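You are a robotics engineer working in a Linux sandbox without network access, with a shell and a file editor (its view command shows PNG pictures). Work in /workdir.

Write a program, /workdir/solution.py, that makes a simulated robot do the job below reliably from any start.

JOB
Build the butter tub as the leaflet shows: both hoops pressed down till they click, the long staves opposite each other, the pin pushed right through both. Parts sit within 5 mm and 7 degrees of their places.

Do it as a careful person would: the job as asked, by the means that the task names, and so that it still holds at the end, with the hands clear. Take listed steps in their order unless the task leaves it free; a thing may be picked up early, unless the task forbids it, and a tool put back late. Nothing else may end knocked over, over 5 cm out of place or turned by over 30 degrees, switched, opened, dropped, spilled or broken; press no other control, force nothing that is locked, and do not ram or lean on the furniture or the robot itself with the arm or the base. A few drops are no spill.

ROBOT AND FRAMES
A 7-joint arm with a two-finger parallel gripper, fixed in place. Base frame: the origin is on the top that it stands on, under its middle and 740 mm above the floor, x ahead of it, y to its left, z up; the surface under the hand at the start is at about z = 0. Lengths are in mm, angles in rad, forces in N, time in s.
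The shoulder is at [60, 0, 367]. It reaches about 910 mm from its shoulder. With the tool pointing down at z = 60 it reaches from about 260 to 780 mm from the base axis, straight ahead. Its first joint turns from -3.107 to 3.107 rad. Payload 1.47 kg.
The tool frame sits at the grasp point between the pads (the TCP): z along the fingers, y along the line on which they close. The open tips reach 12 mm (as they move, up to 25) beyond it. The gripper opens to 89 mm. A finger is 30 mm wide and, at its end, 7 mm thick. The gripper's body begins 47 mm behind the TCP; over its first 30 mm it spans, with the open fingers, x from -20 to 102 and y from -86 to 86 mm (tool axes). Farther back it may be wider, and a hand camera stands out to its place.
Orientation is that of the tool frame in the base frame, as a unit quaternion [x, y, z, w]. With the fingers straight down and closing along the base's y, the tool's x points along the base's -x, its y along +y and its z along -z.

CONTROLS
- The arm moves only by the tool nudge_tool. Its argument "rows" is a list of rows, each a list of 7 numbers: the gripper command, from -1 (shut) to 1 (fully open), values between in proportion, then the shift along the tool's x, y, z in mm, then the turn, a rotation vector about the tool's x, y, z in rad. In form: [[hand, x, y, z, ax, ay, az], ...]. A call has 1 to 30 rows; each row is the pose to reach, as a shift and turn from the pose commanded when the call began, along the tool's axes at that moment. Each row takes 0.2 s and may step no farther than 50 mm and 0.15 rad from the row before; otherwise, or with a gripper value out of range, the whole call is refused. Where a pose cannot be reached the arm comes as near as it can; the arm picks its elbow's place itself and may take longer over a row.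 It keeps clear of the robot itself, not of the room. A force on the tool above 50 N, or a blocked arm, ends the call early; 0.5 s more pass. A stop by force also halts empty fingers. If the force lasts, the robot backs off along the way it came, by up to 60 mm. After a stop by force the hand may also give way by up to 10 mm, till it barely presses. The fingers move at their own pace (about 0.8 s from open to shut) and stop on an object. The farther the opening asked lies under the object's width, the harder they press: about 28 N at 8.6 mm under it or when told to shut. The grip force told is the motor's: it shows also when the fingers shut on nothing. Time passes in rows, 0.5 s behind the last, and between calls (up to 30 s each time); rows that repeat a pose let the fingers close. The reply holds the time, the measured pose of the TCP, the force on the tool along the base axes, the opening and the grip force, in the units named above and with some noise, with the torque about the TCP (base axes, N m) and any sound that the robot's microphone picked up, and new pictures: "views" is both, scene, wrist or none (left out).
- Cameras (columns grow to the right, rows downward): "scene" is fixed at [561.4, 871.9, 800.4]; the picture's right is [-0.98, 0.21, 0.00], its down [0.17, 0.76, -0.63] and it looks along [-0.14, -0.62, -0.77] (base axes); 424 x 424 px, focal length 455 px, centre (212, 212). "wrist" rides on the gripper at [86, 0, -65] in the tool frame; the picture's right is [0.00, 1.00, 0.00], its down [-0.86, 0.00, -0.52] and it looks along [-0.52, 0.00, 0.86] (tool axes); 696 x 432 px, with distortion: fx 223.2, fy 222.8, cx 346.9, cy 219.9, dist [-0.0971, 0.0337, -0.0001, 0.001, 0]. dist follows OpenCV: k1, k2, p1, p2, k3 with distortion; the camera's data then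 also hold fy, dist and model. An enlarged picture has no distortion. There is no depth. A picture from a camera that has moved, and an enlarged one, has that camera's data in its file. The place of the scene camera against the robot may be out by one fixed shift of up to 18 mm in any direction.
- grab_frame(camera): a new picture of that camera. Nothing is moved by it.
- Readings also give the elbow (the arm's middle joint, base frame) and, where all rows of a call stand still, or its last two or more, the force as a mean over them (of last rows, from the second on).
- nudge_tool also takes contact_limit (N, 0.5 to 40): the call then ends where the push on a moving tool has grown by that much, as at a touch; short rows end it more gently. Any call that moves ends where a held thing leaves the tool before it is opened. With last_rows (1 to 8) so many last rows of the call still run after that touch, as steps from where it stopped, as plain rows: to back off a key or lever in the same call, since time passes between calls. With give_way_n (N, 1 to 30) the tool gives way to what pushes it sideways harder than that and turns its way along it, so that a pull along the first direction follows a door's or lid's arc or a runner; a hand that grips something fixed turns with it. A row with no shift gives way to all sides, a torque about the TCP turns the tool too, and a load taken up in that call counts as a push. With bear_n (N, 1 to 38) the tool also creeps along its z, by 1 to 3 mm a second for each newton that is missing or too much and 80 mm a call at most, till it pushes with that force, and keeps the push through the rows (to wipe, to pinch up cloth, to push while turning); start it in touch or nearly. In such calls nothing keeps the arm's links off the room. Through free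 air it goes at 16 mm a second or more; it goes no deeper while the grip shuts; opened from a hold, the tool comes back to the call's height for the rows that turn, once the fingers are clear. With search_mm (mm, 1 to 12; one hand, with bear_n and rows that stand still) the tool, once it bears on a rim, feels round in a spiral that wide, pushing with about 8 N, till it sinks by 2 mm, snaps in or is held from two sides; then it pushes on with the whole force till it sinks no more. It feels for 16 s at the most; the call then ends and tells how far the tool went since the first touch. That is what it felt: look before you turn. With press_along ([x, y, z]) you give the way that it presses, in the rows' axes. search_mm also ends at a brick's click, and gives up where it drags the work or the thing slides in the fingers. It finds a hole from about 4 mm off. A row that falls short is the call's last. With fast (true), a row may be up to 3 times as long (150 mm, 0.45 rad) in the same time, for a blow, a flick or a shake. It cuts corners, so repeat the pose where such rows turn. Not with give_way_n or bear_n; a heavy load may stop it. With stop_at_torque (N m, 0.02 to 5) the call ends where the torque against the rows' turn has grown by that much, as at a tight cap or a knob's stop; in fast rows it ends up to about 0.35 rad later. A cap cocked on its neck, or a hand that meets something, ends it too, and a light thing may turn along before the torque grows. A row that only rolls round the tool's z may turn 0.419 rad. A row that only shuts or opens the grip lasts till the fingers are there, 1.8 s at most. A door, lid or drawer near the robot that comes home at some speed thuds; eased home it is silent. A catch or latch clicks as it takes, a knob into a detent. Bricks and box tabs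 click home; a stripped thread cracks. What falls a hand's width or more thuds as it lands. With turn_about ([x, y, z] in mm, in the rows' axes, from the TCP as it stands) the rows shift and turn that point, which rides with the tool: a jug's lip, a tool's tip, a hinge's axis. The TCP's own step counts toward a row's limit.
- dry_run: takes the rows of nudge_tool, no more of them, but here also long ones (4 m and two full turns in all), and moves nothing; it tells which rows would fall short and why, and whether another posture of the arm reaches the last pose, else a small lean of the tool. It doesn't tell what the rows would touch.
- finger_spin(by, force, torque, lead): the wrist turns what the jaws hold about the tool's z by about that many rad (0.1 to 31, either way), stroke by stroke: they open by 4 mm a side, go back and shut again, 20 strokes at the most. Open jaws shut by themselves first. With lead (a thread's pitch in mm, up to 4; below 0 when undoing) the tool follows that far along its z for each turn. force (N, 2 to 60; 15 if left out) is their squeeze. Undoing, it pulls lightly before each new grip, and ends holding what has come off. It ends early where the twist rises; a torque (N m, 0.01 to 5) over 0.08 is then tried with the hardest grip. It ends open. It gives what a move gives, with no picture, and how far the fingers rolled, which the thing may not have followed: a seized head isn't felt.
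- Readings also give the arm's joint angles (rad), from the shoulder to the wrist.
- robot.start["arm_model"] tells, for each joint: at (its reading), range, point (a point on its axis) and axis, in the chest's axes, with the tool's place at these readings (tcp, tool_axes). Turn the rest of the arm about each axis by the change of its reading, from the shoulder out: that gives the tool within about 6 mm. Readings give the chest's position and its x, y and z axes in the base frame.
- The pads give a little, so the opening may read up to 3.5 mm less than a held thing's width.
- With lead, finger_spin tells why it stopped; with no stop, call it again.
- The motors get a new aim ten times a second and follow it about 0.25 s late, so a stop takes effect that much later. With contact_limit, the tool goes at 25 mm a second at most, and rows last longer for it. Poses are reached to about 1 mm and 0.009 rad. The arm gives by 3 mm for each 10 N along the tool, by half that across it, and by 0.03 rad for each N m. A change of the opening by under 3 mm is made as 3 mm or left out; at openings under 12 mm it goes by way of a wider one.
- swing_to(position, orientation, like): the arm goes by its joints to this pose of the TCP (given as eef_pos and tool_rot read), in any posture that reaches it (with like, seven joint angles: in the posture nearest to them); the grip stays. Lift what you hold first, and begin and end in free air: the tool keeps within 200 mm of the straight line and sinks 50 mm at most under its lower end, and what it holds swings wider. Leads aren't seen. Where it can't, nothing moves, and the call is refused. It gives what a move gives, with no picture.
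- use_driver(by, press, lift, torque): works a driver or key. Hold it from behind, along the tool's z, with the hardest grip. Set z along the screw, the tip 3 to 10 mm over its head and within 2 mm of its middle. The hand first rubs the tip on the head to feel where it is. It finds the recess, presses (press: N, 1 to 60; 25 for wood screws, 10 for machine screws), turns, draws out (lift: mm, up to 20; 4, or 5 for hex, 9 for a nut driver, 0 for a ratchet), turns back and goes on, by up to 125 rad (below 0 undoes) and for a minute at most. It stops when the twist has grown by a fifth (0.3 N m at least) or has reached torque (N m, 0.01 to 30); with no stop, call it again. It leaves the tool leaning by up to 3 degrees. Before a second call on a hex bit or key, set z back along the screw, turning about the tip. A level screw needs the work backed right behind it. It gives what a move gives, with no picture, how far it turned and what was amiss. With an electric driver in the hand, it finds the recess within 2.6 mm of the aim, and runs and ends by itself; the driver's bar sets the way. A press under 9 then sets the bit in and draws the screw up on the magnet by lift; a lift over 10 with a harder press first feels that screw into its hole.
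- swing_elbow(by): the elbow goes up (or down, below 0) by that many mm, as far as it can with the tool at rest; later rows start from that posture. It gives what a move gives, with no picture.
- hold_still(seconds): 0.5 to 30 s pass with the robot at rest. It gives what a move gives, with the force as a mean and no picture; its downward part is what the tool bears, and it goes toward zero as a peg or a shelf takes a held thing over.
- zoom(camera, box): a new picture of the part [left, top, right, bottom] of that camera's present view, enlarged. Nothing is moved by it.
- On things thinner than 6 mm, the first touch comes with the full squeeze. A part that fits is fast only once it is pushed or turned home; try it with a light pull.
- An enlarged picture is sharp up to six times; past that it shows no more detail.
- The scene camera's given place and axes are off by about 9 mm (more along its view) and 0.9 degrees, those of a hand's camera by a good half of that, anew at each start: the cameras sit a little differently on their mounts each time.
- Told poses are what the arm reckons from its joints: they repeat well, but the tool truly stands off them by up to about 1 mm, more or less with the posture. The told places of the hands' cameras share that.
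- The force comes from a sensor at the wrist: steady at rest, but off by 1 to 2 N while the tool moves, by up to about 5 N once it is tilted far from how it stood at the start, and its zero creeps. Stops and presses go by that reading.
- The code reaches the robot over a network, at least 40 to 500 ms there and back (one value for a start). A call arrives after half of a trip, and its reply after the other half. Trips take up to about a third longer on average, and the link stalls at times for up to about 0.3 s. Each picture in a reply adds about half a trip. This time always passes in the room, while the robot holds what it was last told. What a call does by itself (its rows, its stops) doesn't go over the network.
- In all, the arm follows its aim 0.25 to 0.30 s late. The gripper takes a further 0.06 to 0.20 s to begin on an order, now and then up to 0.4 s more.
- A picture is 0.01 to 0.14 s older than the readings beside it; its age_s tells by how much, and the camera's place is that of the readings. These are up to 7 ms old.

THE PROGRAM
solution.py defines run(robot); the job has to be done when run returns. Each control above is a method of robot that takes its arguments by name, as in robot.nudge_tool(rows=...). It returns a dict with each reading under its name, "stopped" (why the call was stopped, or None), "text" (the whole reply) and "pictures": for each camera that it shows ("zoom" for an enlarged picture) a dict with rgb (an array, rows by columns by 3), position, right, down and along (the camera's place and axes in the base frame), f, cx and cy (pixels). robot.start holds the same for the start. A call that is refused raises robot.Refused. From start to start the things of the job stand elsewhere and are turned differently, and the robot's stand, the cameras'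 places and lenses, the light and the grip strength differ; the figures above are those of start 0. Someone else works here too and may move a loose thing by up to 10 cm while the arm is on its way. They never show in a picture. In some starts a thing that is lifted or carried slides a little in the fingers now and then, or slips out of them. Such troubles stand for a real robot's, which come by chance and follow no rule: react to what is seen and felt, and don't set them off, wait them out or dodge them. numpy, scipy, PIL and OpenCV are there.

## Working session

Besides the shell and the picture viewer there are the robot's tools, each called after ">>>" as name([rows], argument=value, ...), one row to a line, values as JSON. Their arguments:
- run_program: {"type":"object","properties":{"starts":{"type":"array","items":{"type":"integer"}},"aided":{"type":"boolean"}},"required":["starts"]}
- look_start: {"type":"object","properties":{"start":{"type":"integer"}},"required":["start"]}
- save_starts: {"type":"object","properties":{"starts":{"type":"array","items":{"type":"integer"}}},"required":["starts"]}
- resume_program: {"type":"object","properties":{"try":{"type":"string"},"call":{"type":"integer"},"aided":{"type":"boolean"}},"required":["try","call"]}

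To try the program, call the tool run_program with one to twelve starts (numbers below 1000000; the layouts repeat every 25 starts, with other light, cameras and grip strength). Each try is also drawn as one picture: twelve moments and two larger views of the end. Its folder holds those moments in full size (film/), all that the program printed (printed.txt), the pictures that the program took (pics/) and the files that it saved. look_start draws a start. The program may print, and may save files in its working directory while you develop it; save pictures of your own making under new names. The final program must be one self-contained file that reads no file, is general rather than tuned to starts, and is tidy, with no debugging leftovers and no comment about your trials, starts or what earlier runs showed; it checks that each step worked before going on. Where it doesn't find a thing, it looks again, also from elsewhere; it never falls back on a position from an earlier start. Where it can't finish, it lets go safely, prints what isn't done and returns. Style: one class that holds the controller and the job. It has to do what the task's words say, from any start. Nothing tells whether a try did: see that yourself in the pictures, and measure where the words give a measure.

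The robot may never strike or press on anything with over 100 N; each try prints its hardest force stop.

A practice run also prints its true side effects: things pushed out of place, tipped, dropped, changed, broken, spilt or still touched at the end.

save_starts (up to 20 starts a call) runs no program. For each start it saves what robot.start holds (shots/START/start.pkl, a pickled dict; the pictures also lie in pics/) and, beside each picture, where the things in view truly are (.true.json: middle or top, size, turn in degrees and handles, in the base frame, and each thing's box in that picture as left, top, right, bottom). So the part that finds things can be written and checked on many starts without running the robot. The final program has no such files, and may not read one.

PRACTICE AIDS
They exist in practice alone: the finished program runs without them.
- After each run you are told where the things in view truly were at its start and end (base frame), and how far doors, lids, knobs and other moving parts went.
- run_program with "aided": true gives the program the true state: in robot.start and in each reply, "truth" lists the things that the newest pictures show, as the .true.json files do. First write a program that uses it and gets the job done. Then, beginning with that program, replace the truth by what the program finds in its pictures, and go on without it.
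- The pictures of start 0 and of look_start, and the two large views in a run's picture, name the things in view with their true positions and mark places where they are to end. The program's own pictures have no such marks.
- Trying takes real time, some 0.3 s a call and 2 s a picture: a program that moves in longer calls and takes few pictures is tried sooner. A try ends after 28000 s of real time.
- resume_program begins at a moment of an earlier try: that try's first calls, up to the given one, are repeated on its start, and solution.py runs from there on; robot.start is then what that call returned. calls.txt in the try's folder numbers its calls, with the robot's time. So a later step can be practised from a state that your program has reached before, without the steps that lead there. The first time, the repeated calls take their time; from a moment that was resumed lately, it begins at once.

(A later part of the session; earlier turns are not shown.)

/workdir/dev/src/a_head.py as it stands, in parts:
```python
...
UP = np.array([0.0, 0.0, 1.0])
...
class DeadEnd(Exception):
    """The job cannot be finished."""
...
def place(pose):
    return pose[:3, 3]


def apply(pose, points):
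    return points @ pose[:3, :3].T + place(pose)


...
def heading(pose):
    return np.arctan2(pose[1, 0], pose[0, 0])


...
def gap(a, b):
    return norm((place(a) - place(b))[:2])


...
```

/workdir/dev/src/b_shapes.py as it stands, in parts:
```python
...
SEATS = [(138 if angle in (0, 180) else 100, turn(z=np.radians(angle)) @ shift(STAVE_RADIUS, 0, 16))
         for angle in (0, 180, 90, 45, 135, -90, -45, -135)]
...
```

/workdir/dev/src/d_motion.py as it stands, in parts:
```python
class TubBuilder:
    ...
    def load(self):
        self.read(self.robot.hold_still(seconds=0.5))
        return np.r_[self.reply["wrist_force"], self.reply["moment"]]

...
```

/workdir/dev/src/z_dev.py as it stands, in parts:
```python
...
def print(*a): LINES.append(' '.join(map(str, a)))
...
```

```bash
cd /workdir/runs/081_start735; cat > /tmp/sheet.py <<'EOF'
import sys
from PIL import Image, ImageDraw
ks=sys.argv[2:]; W,H=480,360
cols=4; rows=(len(ks)+cols-1)//cols
S=Image.new('RGB',(cols*W,rows*H))
for i,k in enumerate(ks):
    im=Image.open(f'pics/{int(k):03d}_zoom.png').convert('RGB'); im.thumbnail((W,H))
    ImageDraw.Draw(im).text((4,4),k,fill=(255,255,0))
    S.paste(im,((i%cols)*W,(i//cols)*H))
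S.save(sys.argv[1])
EOF
python /tmp/sheet.py /tmp/s1.png 309 332 335 336 341 345 366 368 370 371 432 446
```

```text
(no output)
```

View /tmp/s1.png

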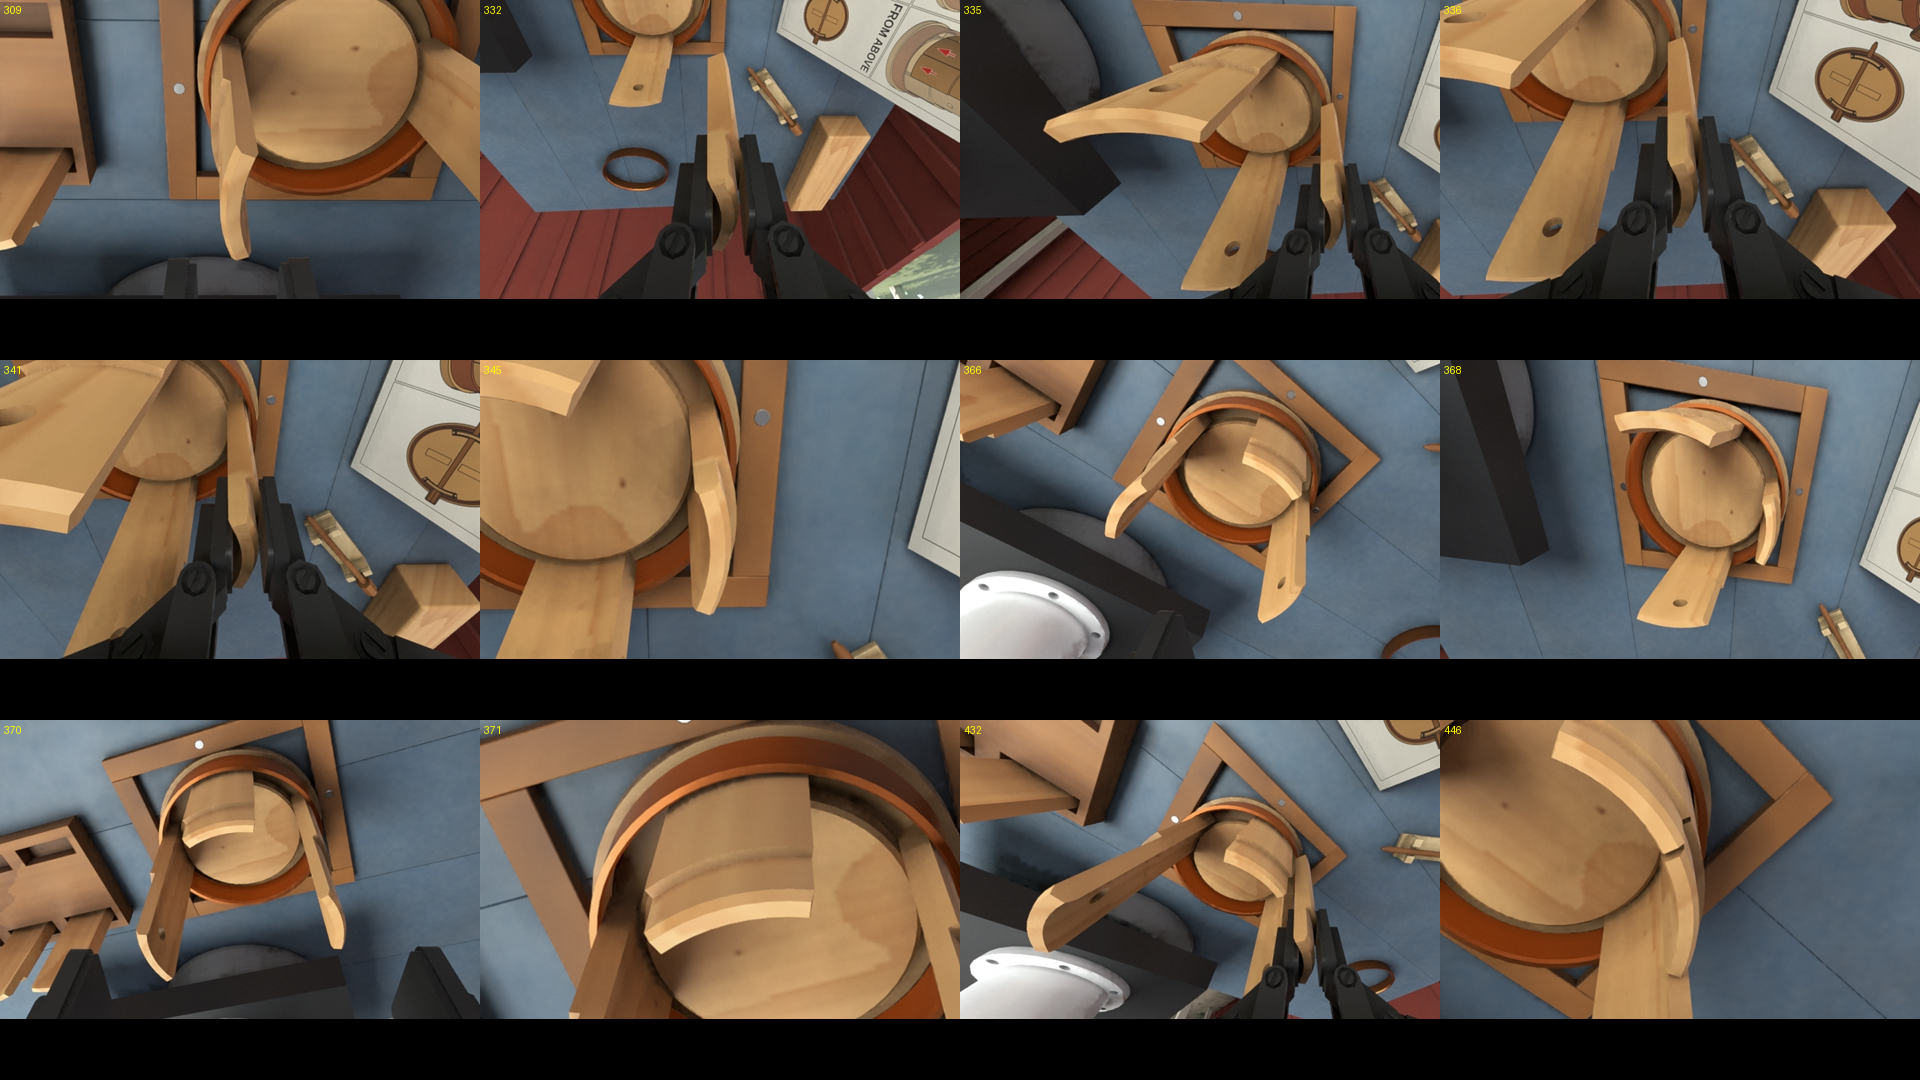

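```bash
cd /workdir/runs/081_start735; python /tmp/sheet.py /tmp/s1.png 646 650 670 672 674 706 716 720 740 742 744 819 828 832 854 856; python - <<'EOF'
import json,glob,os,numpy as np
calls={}
for l in open('calls.txt'):
    p=l.split(); calls[int(p[0])]=(float(p[1]),p[3])
zs=[k for k in calls if calls[k][1]=='zoom']
fs=sorted(glob.glob('pics/*_zoom.json'),key=lambda f:int(os.path.basename(f).split('_')[0]))
for k,f in zip(zs,fs):
    d=json.load(open(f))
    if 2000<calls[k][0]<2500: print(k,calls[k][0],os.path.basename(f),np.round(d['position']).tolist(),np.round(d['along'],2).tolist(),round(d['f']))
EOF
sed -n 590,604p calls.txt
```

```text
1155 2002.8 1220_zoom.json [355.0, -143.0, 342.0] [-0.52, 0.06, -0.85] 322
1158 2005.8 1223_zoom.json [357.0, -137.0, 374.0] [-0.51, -0.03, -0.86] 324
1160 2012.3 1225_zoom.json [357.0, -136.0, 243.0] [-0.52, -0.03, -0.86] 382
1161 2012.8 1226_zoom.json [357.0, -136.0, 243.0] [-0.52, -0.03, -0.86] 324
1173 2026.2 1238_zoom.json [356.0, -125.0, 281.0] [-0.52, -0.02, -0.86] 646
1178 2033.2 1243_zoom.json [331.0, -17.0, 265.0] [-0.21, -0.5, -0.84] 793
1191 2060.1 1256_zoom.json [360.0, -180.0, 317.0] [-0.1, 0.5, -0.86] 472
1193 2062.9 1259_zoom.json [281.0, -156.0, 316.0] [0.38, 0.36, -0.85] 431
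1195 2067.4 1261_zoom.json [423.0, -128.0, 316.0] [-0.48, 0.18, -0.86] 528
1199 2076.6 1265_zoom.json [132.0, -363.0, 267.0] [-0.51, 0.02, -0.86] 1169
1203 2082.3 1269_zoom.json [341.0, -268.0, 266.0] [-0.43, -0.29, -0.86] 1201
1207 2087.0 1273_zoom.json [367.0, -54.0, 276.0] [-0.22, -0.46, -0.86] 817
1211 2093.4 1277_zoom.json [92.0, -506.0, 265.0] [-0.51, 0.05, -0.86] 1193
1219 2112.6 1285_zoom.json [368.0, -44.0, 274.0] [-0.21, -0.48, -0.86] 874
1222 2115.4 1288_zoom.json [372.0, -45.0, 336.0] [-0.24, -0.46, -0.85] 343
1224 2118.3 1290_zoom.json [418.0, -116.0, 336.0] [-0.51, -0.05, -0.86] 430
1226 2121.2 1292_zoom.json [386.0, -191.0, 335.0] [-0.32, 0.4, -0.86] 350
1229 2130.3 1295_zoom.json [388.0, -190.0, 299.0] [-0.33, 0.4, -0.85] 802
1231 2133.2 1297_zoom.json [420.0, -113.0, 300.0] [-0.52, -0.06, -0.85] 847
1233 2136.1 1299_zoom.json [371.0, -46.0, 300.0] [-0.22, -0.46, -0.86] 731
1238 2153.4 1304_zoom.json [-4.0, -581.0, 253.0] [0.07, 0.51, -0.86] 790
1240 2155.1 1306_zoom.json [-6.0, -578.0, 198.0] [0.07, 0.51, -0.85] 571
1246 2163.6 1312_zoom.json [-5.0, -579.0, 296.0] [0.06, 0.51, -0.86] 360
1251 2174.0 1318_zoom.json [336.0, 4.0, 362.0] [0.04, -0.42, -0.9] 411
1253 2181.5 1320_zoom.json [334.0, 11.0, 211.0] [0.05, -0.5, -0.87] 266
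1254 2182.0 1321_zoom.json [334.0, 11.0, 212.0] [0.05, -0.5, -0.87] 352
1259 2187.7 1326_zoom.json [324.0, 14.0, 177.0] [0.05, -0.5, -0.86] 353
1263 2192.2 1330_zoom.json [320.0, 11.0, 282.0] [0.05, -0.5, -0.86] 844
1272 2217.4 1339_zoom.json [222.0, -245.0, 253.0] [0.3, -0.43, -0.85] 792
1274 2219.0 1341_zoom.json [219.0, -243.0, 199.0] [0.29, -0.43, -0.86] 571
1283 2230.5 1350_zoom.json [220.0, -243.0, 294.0] [0.3, -0.42, -0.85] 359
1288 2240.2 1355_zoom.json [385.0, -80.0, 340.0] [-0.37, 0.36, -0.86] 356
1290 2246.7 1357_zoom.json [384.0, -79.0, 211.0] [-0.37, 0.37, -0.85] 236
1291 2247.2 1358_zoom.json [384.0, -79.0, 211.0] [-0.37, 0.37, -0.85] 356
1303 2260.4 1370_zoom.json [374.0, -89.0, 281.0] [-0.37, 0.36, -0.86] 839
1316 2295.5 1384_zoom.json [54.0, -438.0, 254.0] [-0.06, 0.51, -0.86] 792
1318 2297.1 1386_zoom.json [55.0, -432.0, 199.0] [-0.07, 0.51, -0.85] 568
1325 2306.4 1393_zoom.json [54.0, -432.0, 295.0] [-0.06, 0.51, -0.86] 356
1331 2322.2 1399_zoom.json [206.0, -158.0, 340.0] [-0.05, 0.51, -0.86] 356
1335 2329.6 1403_zoom.json [203.0, -158.0, 305.0] [-0.01, 0.52, -0.85] 354
1340 2339.1 1408_zoom.json [217.0, -244.0, 204.0] [0.31, -0.4, -0.86] 353
1354 2365.5 1422_zoom.json [359.0, -181.0, 316.0] [-0.1, 0.5, -0.86] 468
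1356 2368.4 1424_zoom.json [281.0, -156.0, 316.0] [0.37, 0.36, -0.86] 432
1358 2372.8 1426_zoom.json [423.0, -128.0, 316.0] [-0.48, 0.19, -0.86] 528
1362 2381.8 1430_zoom.json [345.0, -266.0, 266.0] [-0.43, -0.29, -0.86] 1129
1366 2386.5 1434_zoom.json [367.0, -48.0, 276.0] [-0.22, -0.47, -0.86] 813
1375 2412.7 1443_zoom.json [222.0, -246.0, 254.0] [0.3, -0.42, -0.86] 794
1377 2414.3 1446_zoom.json [220.0, -240.0, 199.0] [0.31, -0.43, -0.85] 570
1386 2425.4 1455_zoom.json [221.0, -238.0, 294.0] [0.3, -0.42, -0.86] 356
1390 2433.9 1459_zoom.json [214.0, -156.0, 339.0] [-0.11, 0.5, -0.86] 350
1394 2441.2 1463_zoom.json [212.0, -156.0, 305.0] [-0.09, 0.5, -0.86] 351
1399 2451.0 1468_zoom.json [209.0, -250.0, 204.0] [0.37, -0.35, -0.86] 351
1413 2477.2 1482_zoom.json [360.0, -182.0, 316.0] [-0.1, 0.5, -0.86] 467
1415 2480.1 1484_zoom.json [281.0, -157.0, 316.0] [0.38, 0.36, -0.85] 434
1417 2484.6 1486_zoom.json [423.0, -128.0, 316.0] [-0.48, 0.19, -0.86] 524
1421 2493.6 1490_zoom.json [344.0, -267.0, 265.0] [-0.43, -0.29, -0.86] 1120
1425 2498.5 1494_zoom.json [368.0, -48.0, 276.0] [-0.21, -0.47, -0.86] 812
590 1026.7 s zoom
591 1028.8 s nudge_tool
592 1030.9 s nudge_tool
593 1031.9 s nudge_tool
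594 1032.0 s zoom
595 1037.0 s nudge_tool
596 1038.3 s nudge_tool
597 1039.4 s nudge_tool
598 1039.6 s zoom
599 1041.2 s nudge_tool
600 1044.8 s nudge_tool
601 1046.5 s nudge_tool
602 1047.4 s nudge_tool
603 1047.6 s zoom
604 1048.8 s nudge_tool
```

View /tmp/s1.png

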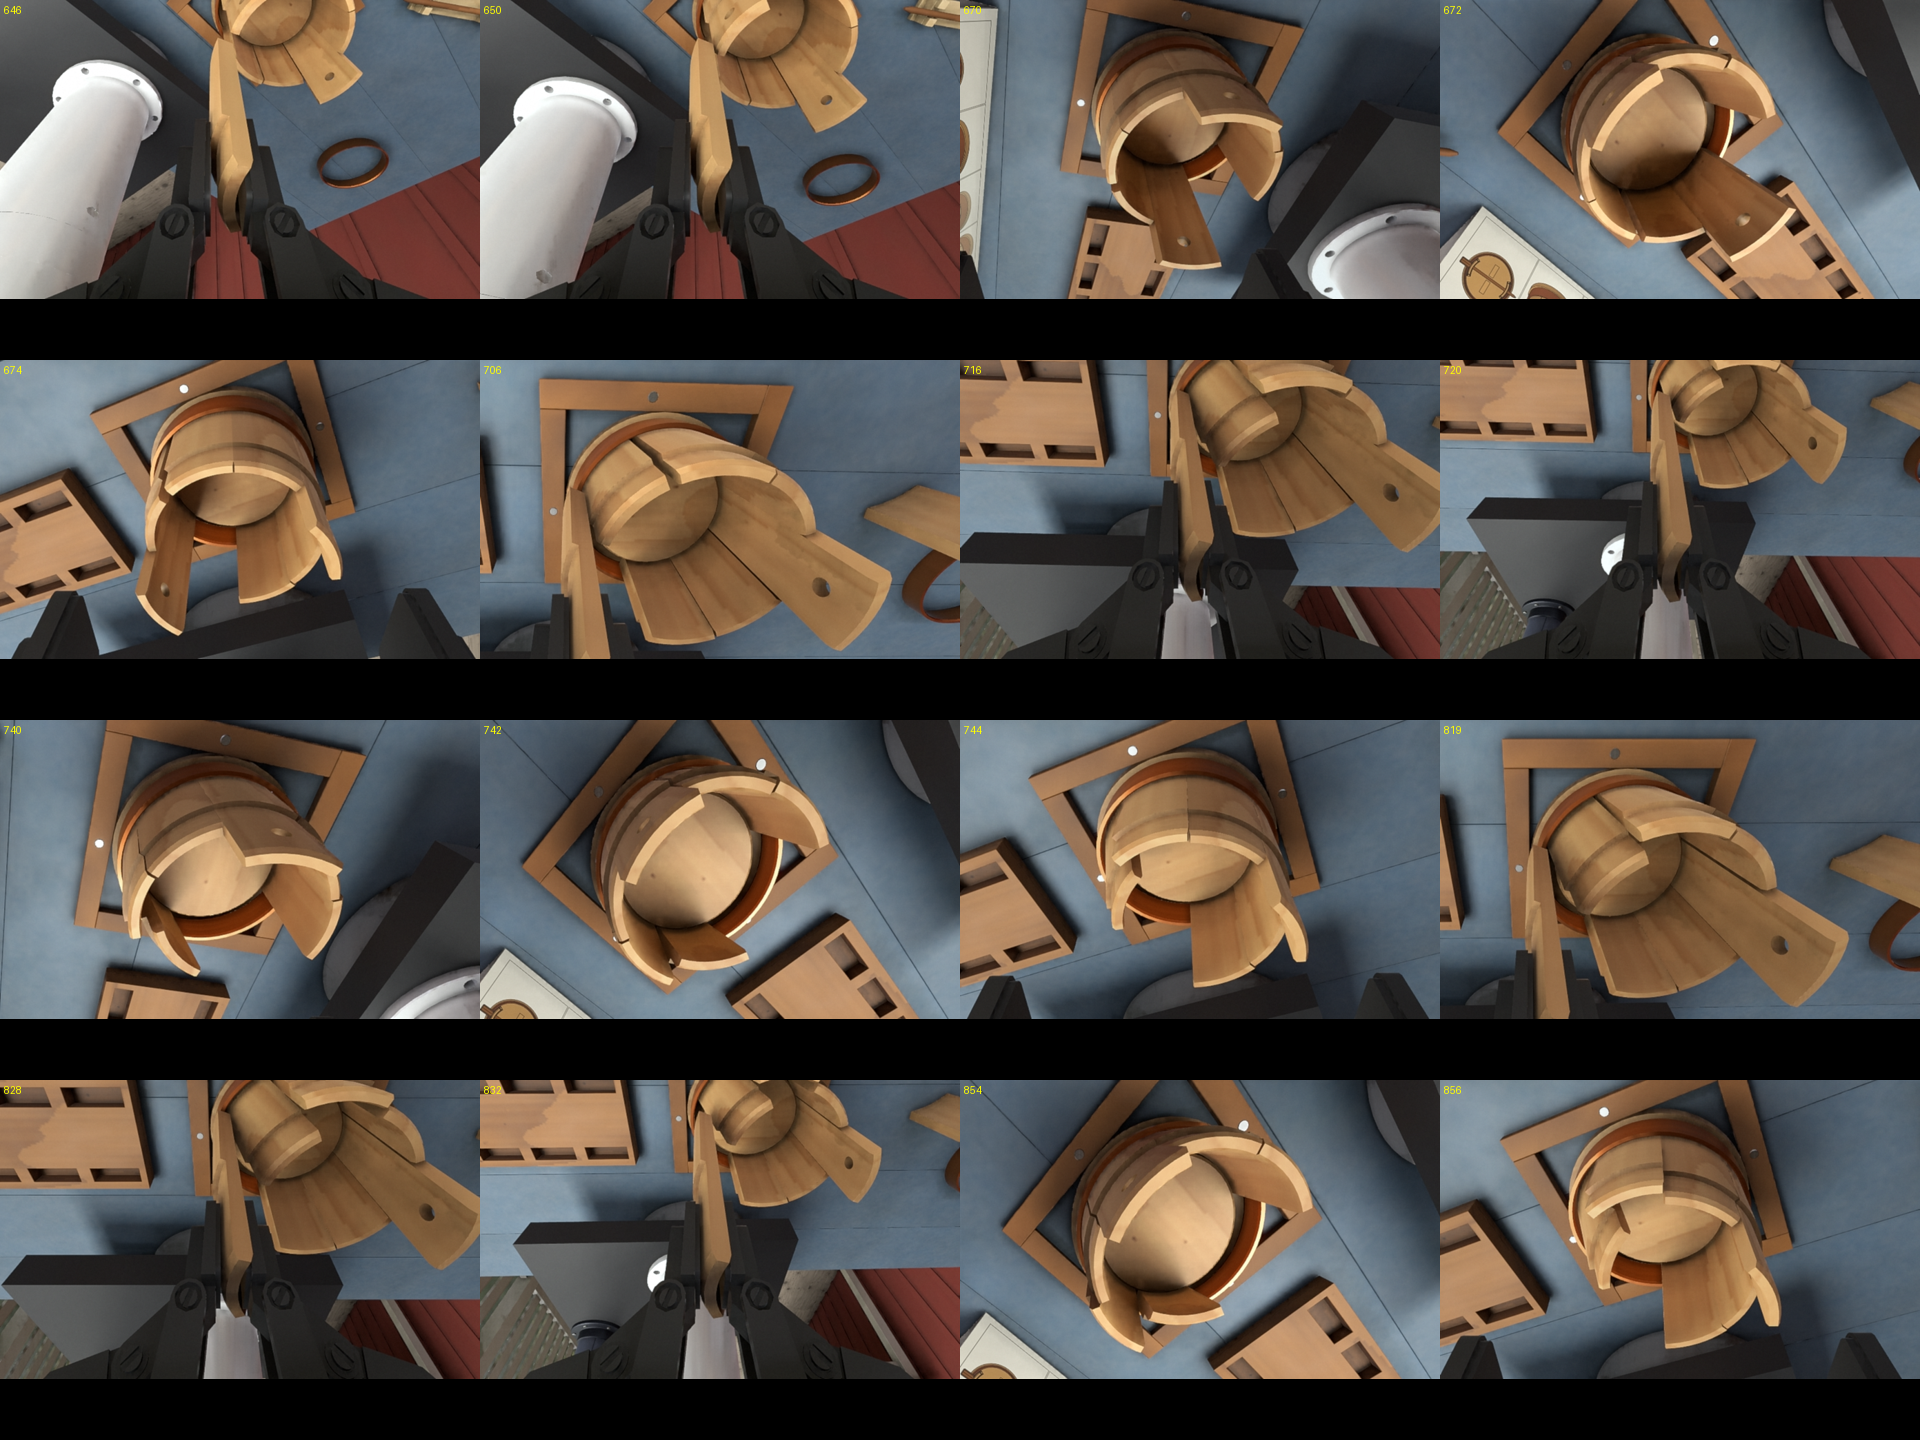

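```bash
cd /workdir/runs/081_start735; python /tmp/sheet.py /tmp/s1.png 586 587 595 615 626 678 1399 1403 1422 1424 1426 1434; python - <<'EOF'
import json,glob,os,numpy as np
calls={}
for l in open('calls.txt'):
    p=l.split(); calls[int(p[0])]=(float(p[1]),p[3])
zs=[k for k in calls if calls[k][1]=='zoom']
fs=sorted(glob.glob('pics/*_zoom.json'),key=lambda f:int(os.path.basename(f).split('_')[0]))
for k,f in zip(zs,fs):
    d=json.load(open(f))
    if 2500<calls[k][0] and abs(d['position'][2]-340)<3 or 2500<calls[k][0] and abs(d['position'][2]-305)<3: print(k,calls[k][0],os.path.basename(f),np.round(d['position']).tolist(),np.round(d['along'],2).tolist(),round(d['f']))
EOF
grep -n "SEATS" -A3 /workdir/dev/src/b_shapes.py | head -30; grep -n "def make_stave" -A28 /workdir/dev/src/b_shapes.py
```

```text
1503 2646.8 1573_zoom.json [203.0, -160.0, 339.0] [-0.02, 0.53, -0.85] 357
1507 2654.2 1577_zoom.json [201.0, -158.0, 307.0] [0.0, 0.51, -0.86] 358
1562 2757.0 1633_zoom.json [202.0, -154.0, 339.0] [-0.02, 0.5, -0.87] 349
1566 2764.2 1637_zoom.json [202.0, -159.0, 305.0] [-0.0, 0.52, -0.85] 354
1623 2873.3 1695_zoom.json [204.0, -157.0, 306.0] [-0.02, 0.52, -0.86] 349
1677 2975.2 1750_zoom.json [205.0, -159.0, 341.0] [-0.04, 0.52, -0.85] 359
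1681 2982.8 1754_zoom.json [204.0, -160.0, 305.0] [-0.01, 0.52, -0.85] 356
1736 3085.2 1809_zoom.json [204.0, -156.0, 341.0] [-0.03, 0.51, -0.86] 354
1740 3092.7 1813_zoom.json [201.0, -158.0, 306.0] [0.0, 0.52, -0.85] 354
173:SEATS = [(138 if angle in (0, 180) else 100, turn(z=np.radians(angle)) @ shift(STAVE_RADIUS, 0, 16))
174-         for angle in (0, 180, 90, 45, 135, -90, -45, -135)]
175-
176-
177:def make_stave(length):
178-    """Origin at the foot, midway between the pads that hold it; x points out of the tub."""
179-    profile = [(56, 0), (67.3, 0), (67.3, 77.5), (63.8, 77.5), (63.8, length - 3), (61.8, length), (57, length),
180-               (56, length - 3)]
181-    edges = [arc(r, z, STAVE_HALF_ANGLE, step=3) for r, z in profile[:-1]]
182-    for side in (way(STAVE_HALF_ANGLE), way(-STAVE_HALF_ANGLE)):
183-        corners = [r * side + z * UP for r, z in profile]
184-        edges += [stroke(a, b, 4 if norm(a - b) > 15 else 1.2) for a, b in zip(corners, np.roll(corners, 1, 0))]
185-    if length > HOLE_HEIGHT:
186-        edges += [carried(shift(r, 0, HOLE_HEIGHT) @ turn(y=QUARTER), arc(5, 0, step=2)) for r in (55.8, 63.6)]
187-    axis = shift(-STAVE_RADIUS)
188-    solids = [ring(*size, STAVE_HALF_ANGLE, axis)
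189-              for size in ((56, 67.3, 0, 77.5), (56, 63.8, 0, length - 3), (57, 61.8, 0, length))]
190-    name = "long stave" if length > HOLE_HEIGHT else "short stave"
191-    return Part(name, [carried(axis, e) for e in edges], solids, height=length, play=5,
192-                attitudes=[turn(y=QUARTER), turn(y=-QUARTER), np.eye(4)], twins=[np.eye(4), shift(z=length) @ turn(x=np.pi)])
193-
194-
195-def make_stand():
196-    slots = [carried(slot, rectangle(9.5, 27.5, 22)) for slot in SLOTS]
197-    return Part("stave stand", [rectangle(140, 65, 22), rectangle(140, 65, 0), *slots], [block(140, 65, 0, 22)])
198-
199-
200-def make_lid():
201-    """The notches lie along x, the cleats along y."""
202-    notch, edges, solids = 0.474, [arc(9, 0)], [ring(-1, 54.7, 0, 14.9)]
203-    for half_turn in (np.eye(4), turn(z=np.pi)):
204-        outline = [carried(shift(y=26.5), rectangle(6.8, 18.4, z, 4)) for z in (14.9, 32.6)]
205-        for z in (5.8, 14.9):
```

View /tmp/s1.png

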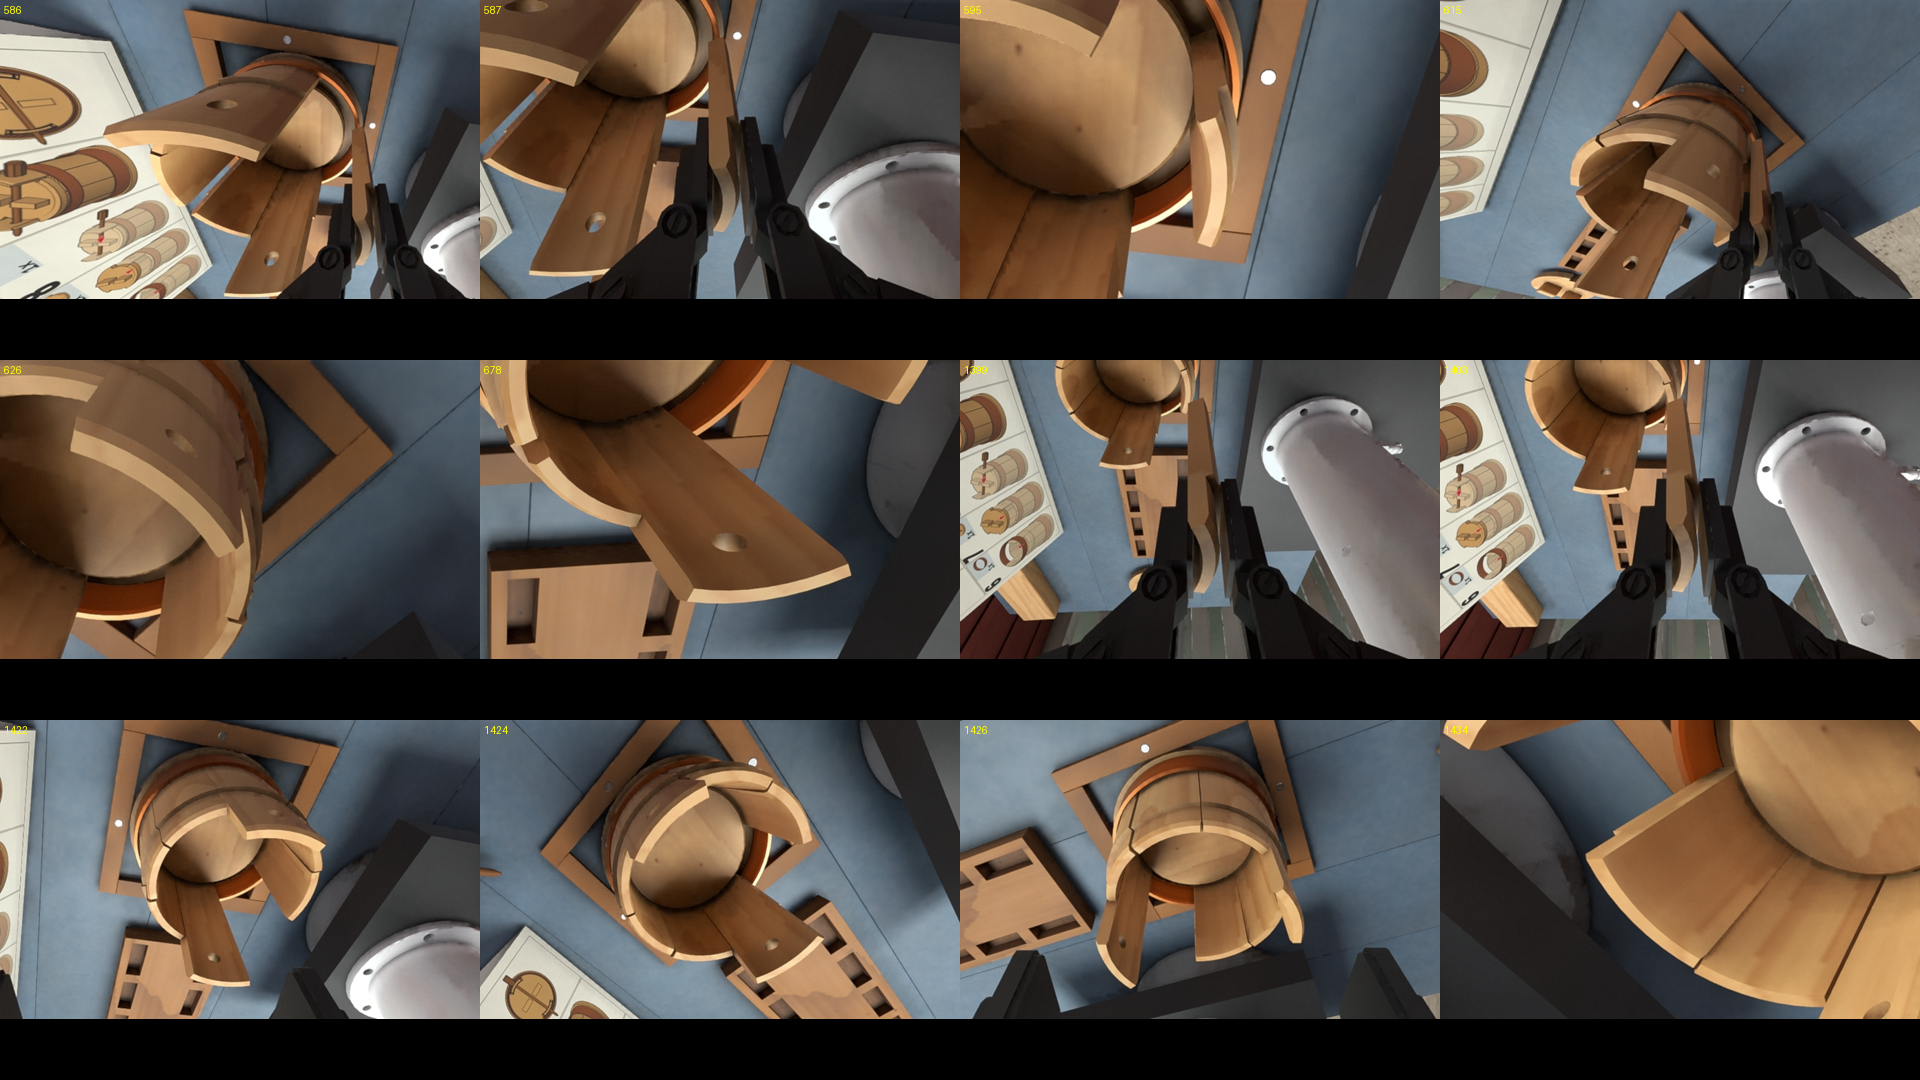

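```bash
cd /workdir/dev; cat src/z_dev.py; cat mk.sh; cat sum.sh; cat src/z_all.py; grep -n "def locate" -A22 src/c_vision.py; grep -n "def refine(" -A48 src/c_vision.py
```

```text
import pickle, traceback, builtins, time
np.set_printoptions(precision=1, suppress=True, linewidth=170)
LINES = []
def print(*a): LINES.append(' '.join(map(str, a)))
class Dev(TubBuilder):
    def __init__(self, robot):
        self.log = []; self.truth = []; self.calls = 0
        super().__init__(robot)
    def true_of(self, thing, pose):
        ts = sorted([t for t in self.truth if t['name'] == thing.name], key=lambda t: norm((t['centre'] - apply(pose, (thing.low + thing.high) / 2))[:2]))
        if not ts: return ''
        t = ts[0]; mid = np.array([-1.0, 0, thing.height / 2]) if thing.name.endswith('stave') else np.array([0, 0, 0 if thing is self.pin else getattr(thing, 'height', 24) / 2])
        e = pose[:3, :3].T @ (apply(pose, mid) - t['centre'])
        return f"err {e} tilt {np.degrees(np.arccos(min(1, pose[2, 2]))):.0f}/{t['tilt']}" + (' BAD' if norm(e) > 3 else '')
    def note(self, *a):
        if a[0] == 'look':
            view, reply, thing = a[1:]; self.truth = reply.get('truth', []); p = dict(reply['pictures']['zoom'])
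            p['rgb'] = cv2.imencode('.png', p['rgb'])[1]
            self.log.append(dict(name=thing and thing.name, index=self.parts.index(thing) if thing in self.parts else None, pic=p, truth=self.truth, tool=self.tool, opening=self.opening, mount=self.mount,
                poses=[p.pose for p in self.parts], held=self.held if self.holding else None, tub=self.tub, joints=self.joints, kind=traceback.extract_stack()[-3].name, clock=self.reply['clock']))
            return
        if len(a) > 2 and isinstance(a[1], Part):
            thing, pose = a[1:3]; d = inv(thing.pose if thing.pose is not None else self.tub) @ pose
            a = (a[0], thing.name, 'd', place(d), np.degrees(rotation_vector(d)), *[round(float(x), 2) for x in a[3:]], self.true_of(thing, pose))
        print(f'  [{len(self.log) - 1} t{self.reply["clock"]:.0f}]', *[round(float(x), 2) if isinstance(x, float) else x for x in a])
    def read(self, reply):
        super().read(reply)
        for l in reply['text'].split('\n'):
            if l.startswith(('heard', 'out of')) or l.startswith('stopped') and 'as was asked' not in l: print('   !!', l.split('; the comm')[0].replace('approached as far as the arm can', '')[:150], place(self.tool), self.joints, self.opening)
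    def recover(self):
        print('RECOVER at', (inv(self.tub if self.tub is not None else np.eye(4)) @ self.tool)[:3, 3]); super().recover()
    def set_wrist(self, f):
        super().set_wrist(f); print('  wrist', f, self.joints)
    def see_hold(self):
        was, s0, self.slid = self.held, self.slid, False; ok = super().see_hold()
        if self.slid: d = self.held @ inv(was); print('EVENT slide', self.holding.name, place(d), np.degrees(rotation_vector(d))[1].round())
        self.slid |= s0; return ok
def run(robot):
    b = Dev(robot)
    try:
        b.build()
        if b.steps_left(): raise DeadEnd(b.steps_left()[0][0])
        print('DONE', b.reply['clock'])
    except (Setback, DeadEnd) as e:
        print('FAILED', e); b.look(); print('TRUTH', [(t['name'], (inv(b.tub) @ shift(*t['centre']))[:3, 3].round().tolist(), t['tilt']) for t in robot.grab_frame(camera='scene').get('truth', []) + b.truth] if b.tub is not None else '')
    except Exception: print('CRASH', traceback.format_exc())
    pickle.dump(dict(start={k: v for k, v in robot.start.items()}, log=b.log), open('log.pkl', 'wb'))
    open('log.txt', 'w').write('\n'.join(LINES) + '\n'); builtins.print([l[:60] for l in LINES if l.startswith(('FAIL', 'DONE', 'CRASH'))])
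#!/bin/bash
cd /workdir/dev/src; cat a_head.py b_shapes.py c_vision.py d_motion.py e_eyes.py f_job.py ${@:-z_dev.py} > ../../solution.py; python -m py_compile ../../solution.py && python -m pyflakes ../../solution.py 2>/dev/null; wc -l ../../solution.py
#!/bin/bash
for d in /workdir/runs/$1_start*; do echo "== $(basename $d)"; grep -E 'EVENT|Refused|first|pin short |drag|^Setback|^Giving|FAIL|DONE|CRASH|INJECT|rescue|unseat|out of|left the|blocked|BAD' $d/log.txt | sed 's/  */ /g; s/ d \[.*\] \[.*\] 0/ 0/; s/; the commanded.*//' | cut -c1-${2:-110} | tr '\n' '|'; echo; done
class All(Dropper):
    def PLAN(self): return sorted(int(k) for k in self.rng.choice(19, 3, replace=False))
Dev = All
195:def locate(views, thing, pose, spread, pivot=np.eye(4)):
196-    """Finds a thing near where it is thought to be; gives what refine gives."""
197-    spread = np.array(spread, float)
198-    sights = [(view, DICE.permutation(view.in_sight(thing, pose))[:150]) for view in views]
199-    seeds = pose @ pivot @ stepped(DICE.normal(size=(24, 6)) * spread * 0.7) @ inv(pivot)
200-    poses = climb(sights, seeds, spread / 2, pivot, spread[:3].max() / 3)
201-    return best(refine_distinct(views, thing, [pose, *poses], spread, pivot, 4))
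202-
203-
204-def slide_fit(views, thing, pose, spread):
205-    """Locates a thing that keeps its height and its tilt."""
206-    return locate(views, thing, pose, (spread, spread, 0, 0, 0, 0.03 * thing.turns), inv(pose) @ level(pose))
207-
208-
209-def search(view, thing, near, reach):
210-    """Finds a thing by shape and colour within reach of a place, standing as in one of its resting poses."""
211-    spread, fits = np.array([4, 4, 0, 0, 0, 0.05 * thing.turns]), []
212-    for rest in thing.rests:
213-        edges, inside, around = thing.looks(rest)
214-
215-        def colour(poses, count):
216-            wood, more_wood = (view.woodenness(points[:count], poses).mean(-1) for points in (inside, around))
217-            return wood * (1 - more_wood) * (view.room(thing, inside[:count], poses) if count > 10 else 1)
166:def refine(views, thing, pose, spread, pivot=np.eye(4)):
167-    """Draws the thing's edges onto those of the pictures. The spread tells how far it may shift along and turn
168-    about the axes of the pivot. Gives the pose and the share of its visible edges that the pictures bear out."""
169-    sights = [(view, view.in_sight(thing, pose)) for view in views]
170-    start, amounts, probes = pose @ pivot, np.zeros(6), 1e-3 * np.eye(7, 6, -1)
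171-    for reach in (5, 5, 4, 4, 3, 3, 3, 3):
172-        poses = start @ stepped((amounts + probes) * spread) @ inv(pivot)
173-        gaps = np.hstack([view.gaps(edges, poses, reach) for view, edges in sights])
174-        slopes = (gaps[1:] - gaps[0]) / 1e-3
175-        weighted = 0.4 * slopes / (1 + (3 * gaps[0] / reach) ** 2)
176-        amounts -= np.linalg.solve(weighted @ slopes.T + np.eye(6), weighted @ gaps[0] + amounts)
177-    pose = start @ stepped(amounts * spread) @ inv(pivot)
178-    shares = np.concatenate([view.agreement(edges, pose, 0.5) for view, edges in sights])
179-    return pose, shares.sum() / (len(shares) + 0.05 * len(thing.edges))
180-
181-
182-def refine_distinct(views, thing, poses, spread, pivot, count):
183-    """Refines the first few poses that differ from one another."""
184-    distinct = []
185-    for pose in poses:
186-        if all(norm(apply(pose - other, thing.edges[::25, :3]), axis=1).max() > 2 for other in distinct):
187-            distinct.append(pose)
188-    return [refine(views, thing, pose, spread, pivot) for pose in distinct[:count]]
189-
190-
191-def best(fits):
192-    return max(fits, key=lambda fit: fit[1], default=(None, 0))
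193-
194-
195-def locate(views, thing, pose, spread, pivot=np.eye(4)):
196-    """Finds a thing near where it is thought to be; gives what refine gives."""
197-    spread = np.array(spread, float)
198-    sights = [(view, DICE.permutation(view.in_sight(thing, pose))[:150]) for view in views]
199-    seeds = pose @ pivot @ stepped(DICE.normal(size=(24, 6)) * spread * 0.7) @ inv(pivot)
200-    poses = climb(sights, seeds, spread / 2, pivot, spread[:3].max() / 3)
201-    return best(refine_distinct(views, thing, [pose, *poses], spread, pivot, 4))
202-
203-
204-def slide_fit(views, thing, pose, spread):
205-    """Locates a thing that keeps its height and its tilt."""
206-    return locate(views, thing, pose, (spread, spread, 0, 0, 0, 0.03 * thing.turns), inv(pose) @ level(pose))
207-
208-
209-def search(view, thing, near, reach):
210-    """Finds a thing by shape and colour within reach of a place, standing as in one of its resting poses."""
211-    spread, fits = np.array([4, 4, 0, 0, 0, 0.05 * thing.turns]), []
212-    for rest in thing.rests:
213-        edges, inside, around = thing.looks(rest)
214-
```

```bash
cd /workdir/dev; cat > src/z_stop.py <<'EOF'
class Stop(Dev):
    def fill_ring(self):
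        if self.reply['clock'] > 1080: raise DeadEnd('enough')
        super().fill_ring()
    def note(self, *a):
        super().note(*a)
        if a[0] in ('inspect', 'review', 'still', 'fallen') and a[1] in self.staves:
            stave, pose = a[1:3]
            k = min(range(8), key=lambda k: gap(self.tub @ SEATS[k][1], pose))
            off = inv(self.tub @ SEATS[k][1]) @ pose; ends = np.array([0 * UP, stave.height * UP])
            if norm(place(off)) < 20: print('      SEAT', k, (apply(off, ends) - ends).ravel())
        if a[0] == 'tub': print('      TUB', place(self.tub), np.degrees(heading(self.tub)), [(t['centre'], t.get('turn')) for t in self.truth if t['name'] == 'tub bottom'])
Dev = Stop
EOF
./mk.sh z_dev.py z_stop.py
```

```text
1854 ../../solution.py
```

>>> run_program(starts=[735], aided=true)

```text
start 735: the program ran to its end; ended at 1166 s after 676 calls; force stops 0; side effects: none; picture: runs/082_start735/film.png
truly, at the start (base frame, mm): long stave middle [306.0, 323.0, 77.0], turned -90.0 degrees; short stave middle [216.0, 324.0, 58.0], turned -90.0 degrees; short stave middle [215.0, 254.0, 58.0], turned -90.0 degrees; short stave middle [215.0, 184.0, 58.0], turned -90.0 degrees; long stave middle [304.0, 113.0, 77.0], turned -90.0 degrees; short stave middle [215.0, 114.0, 58.0], turned -90.0 degrees; short stave middle [305.0, 253.0, 58.0], turned -90.0 degrees; short stave middle [305.0, 183.0, 58.0], turned -90.0 degrees; tub lid middle [285.0, 489.0, 17.0], turned 68.0 degrees; locking pin middle [462.0, -257.0, 22.0], turned -53.0 degrees; wide hoop middle [182.0, -260.0, 14.0], turned -85.0 degrees; narrow hoop middle [191.0, -462.0, 10.0], turned -95.0 degrees; tub leaflet middle [548.0, 74.0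, 133.0], turned -93.0 degrees; stave stand middle [260.0, 219.0, 11.0], turned -90.0 degrees; juniper billet middle [590.0, 450.0, 20.0], turned -87.0 degrees
truly, at the end (base frame, mm): long stave middle [269.0, -130.0, 85.0], turned -2.0 degrees; short stave middle [311.0, -113.0, 66.0], turned 43.0 degrees; short stave middle [309.0, -27.0, 66.0], turned 139.0 degrees; short stave middle [311.0, -333.0, 50.0], turned 127.0 degrees; long stave middle [267.0, -11.0, 85.0], turned -177.0 degrees; short stave middle [49.0, -354.0, 50.0], turned -91.0 degrees; short stave middle [306.0, 253.0, 58.0], turned -90.0 degrees; short stave middle [329.0, -71.0, 66.0], turned 90.0 degrees; tub lid middle [285.0, 489.0, 17.0], turned 68.0 degrees; locking pin middle [462.0, -257.0, 22.0], turned -54.0 degrees; wide hoop middle [271.0, -71.0, 26.0], turned -57.0 degrees; narrow hoop middle [191.0, -462.0, 10.0], turned -95.0 degrees; pin rest middle [459.0, -255.0, 12.0], turned -53.0 degrees; tub bottom middle [271.0, -71.0, 15.0], turned -90.0 degrees; juniper billet middle [590.0, -450.0, 28.0], turned -92.0 degrees
['FAILED set the staves']
```

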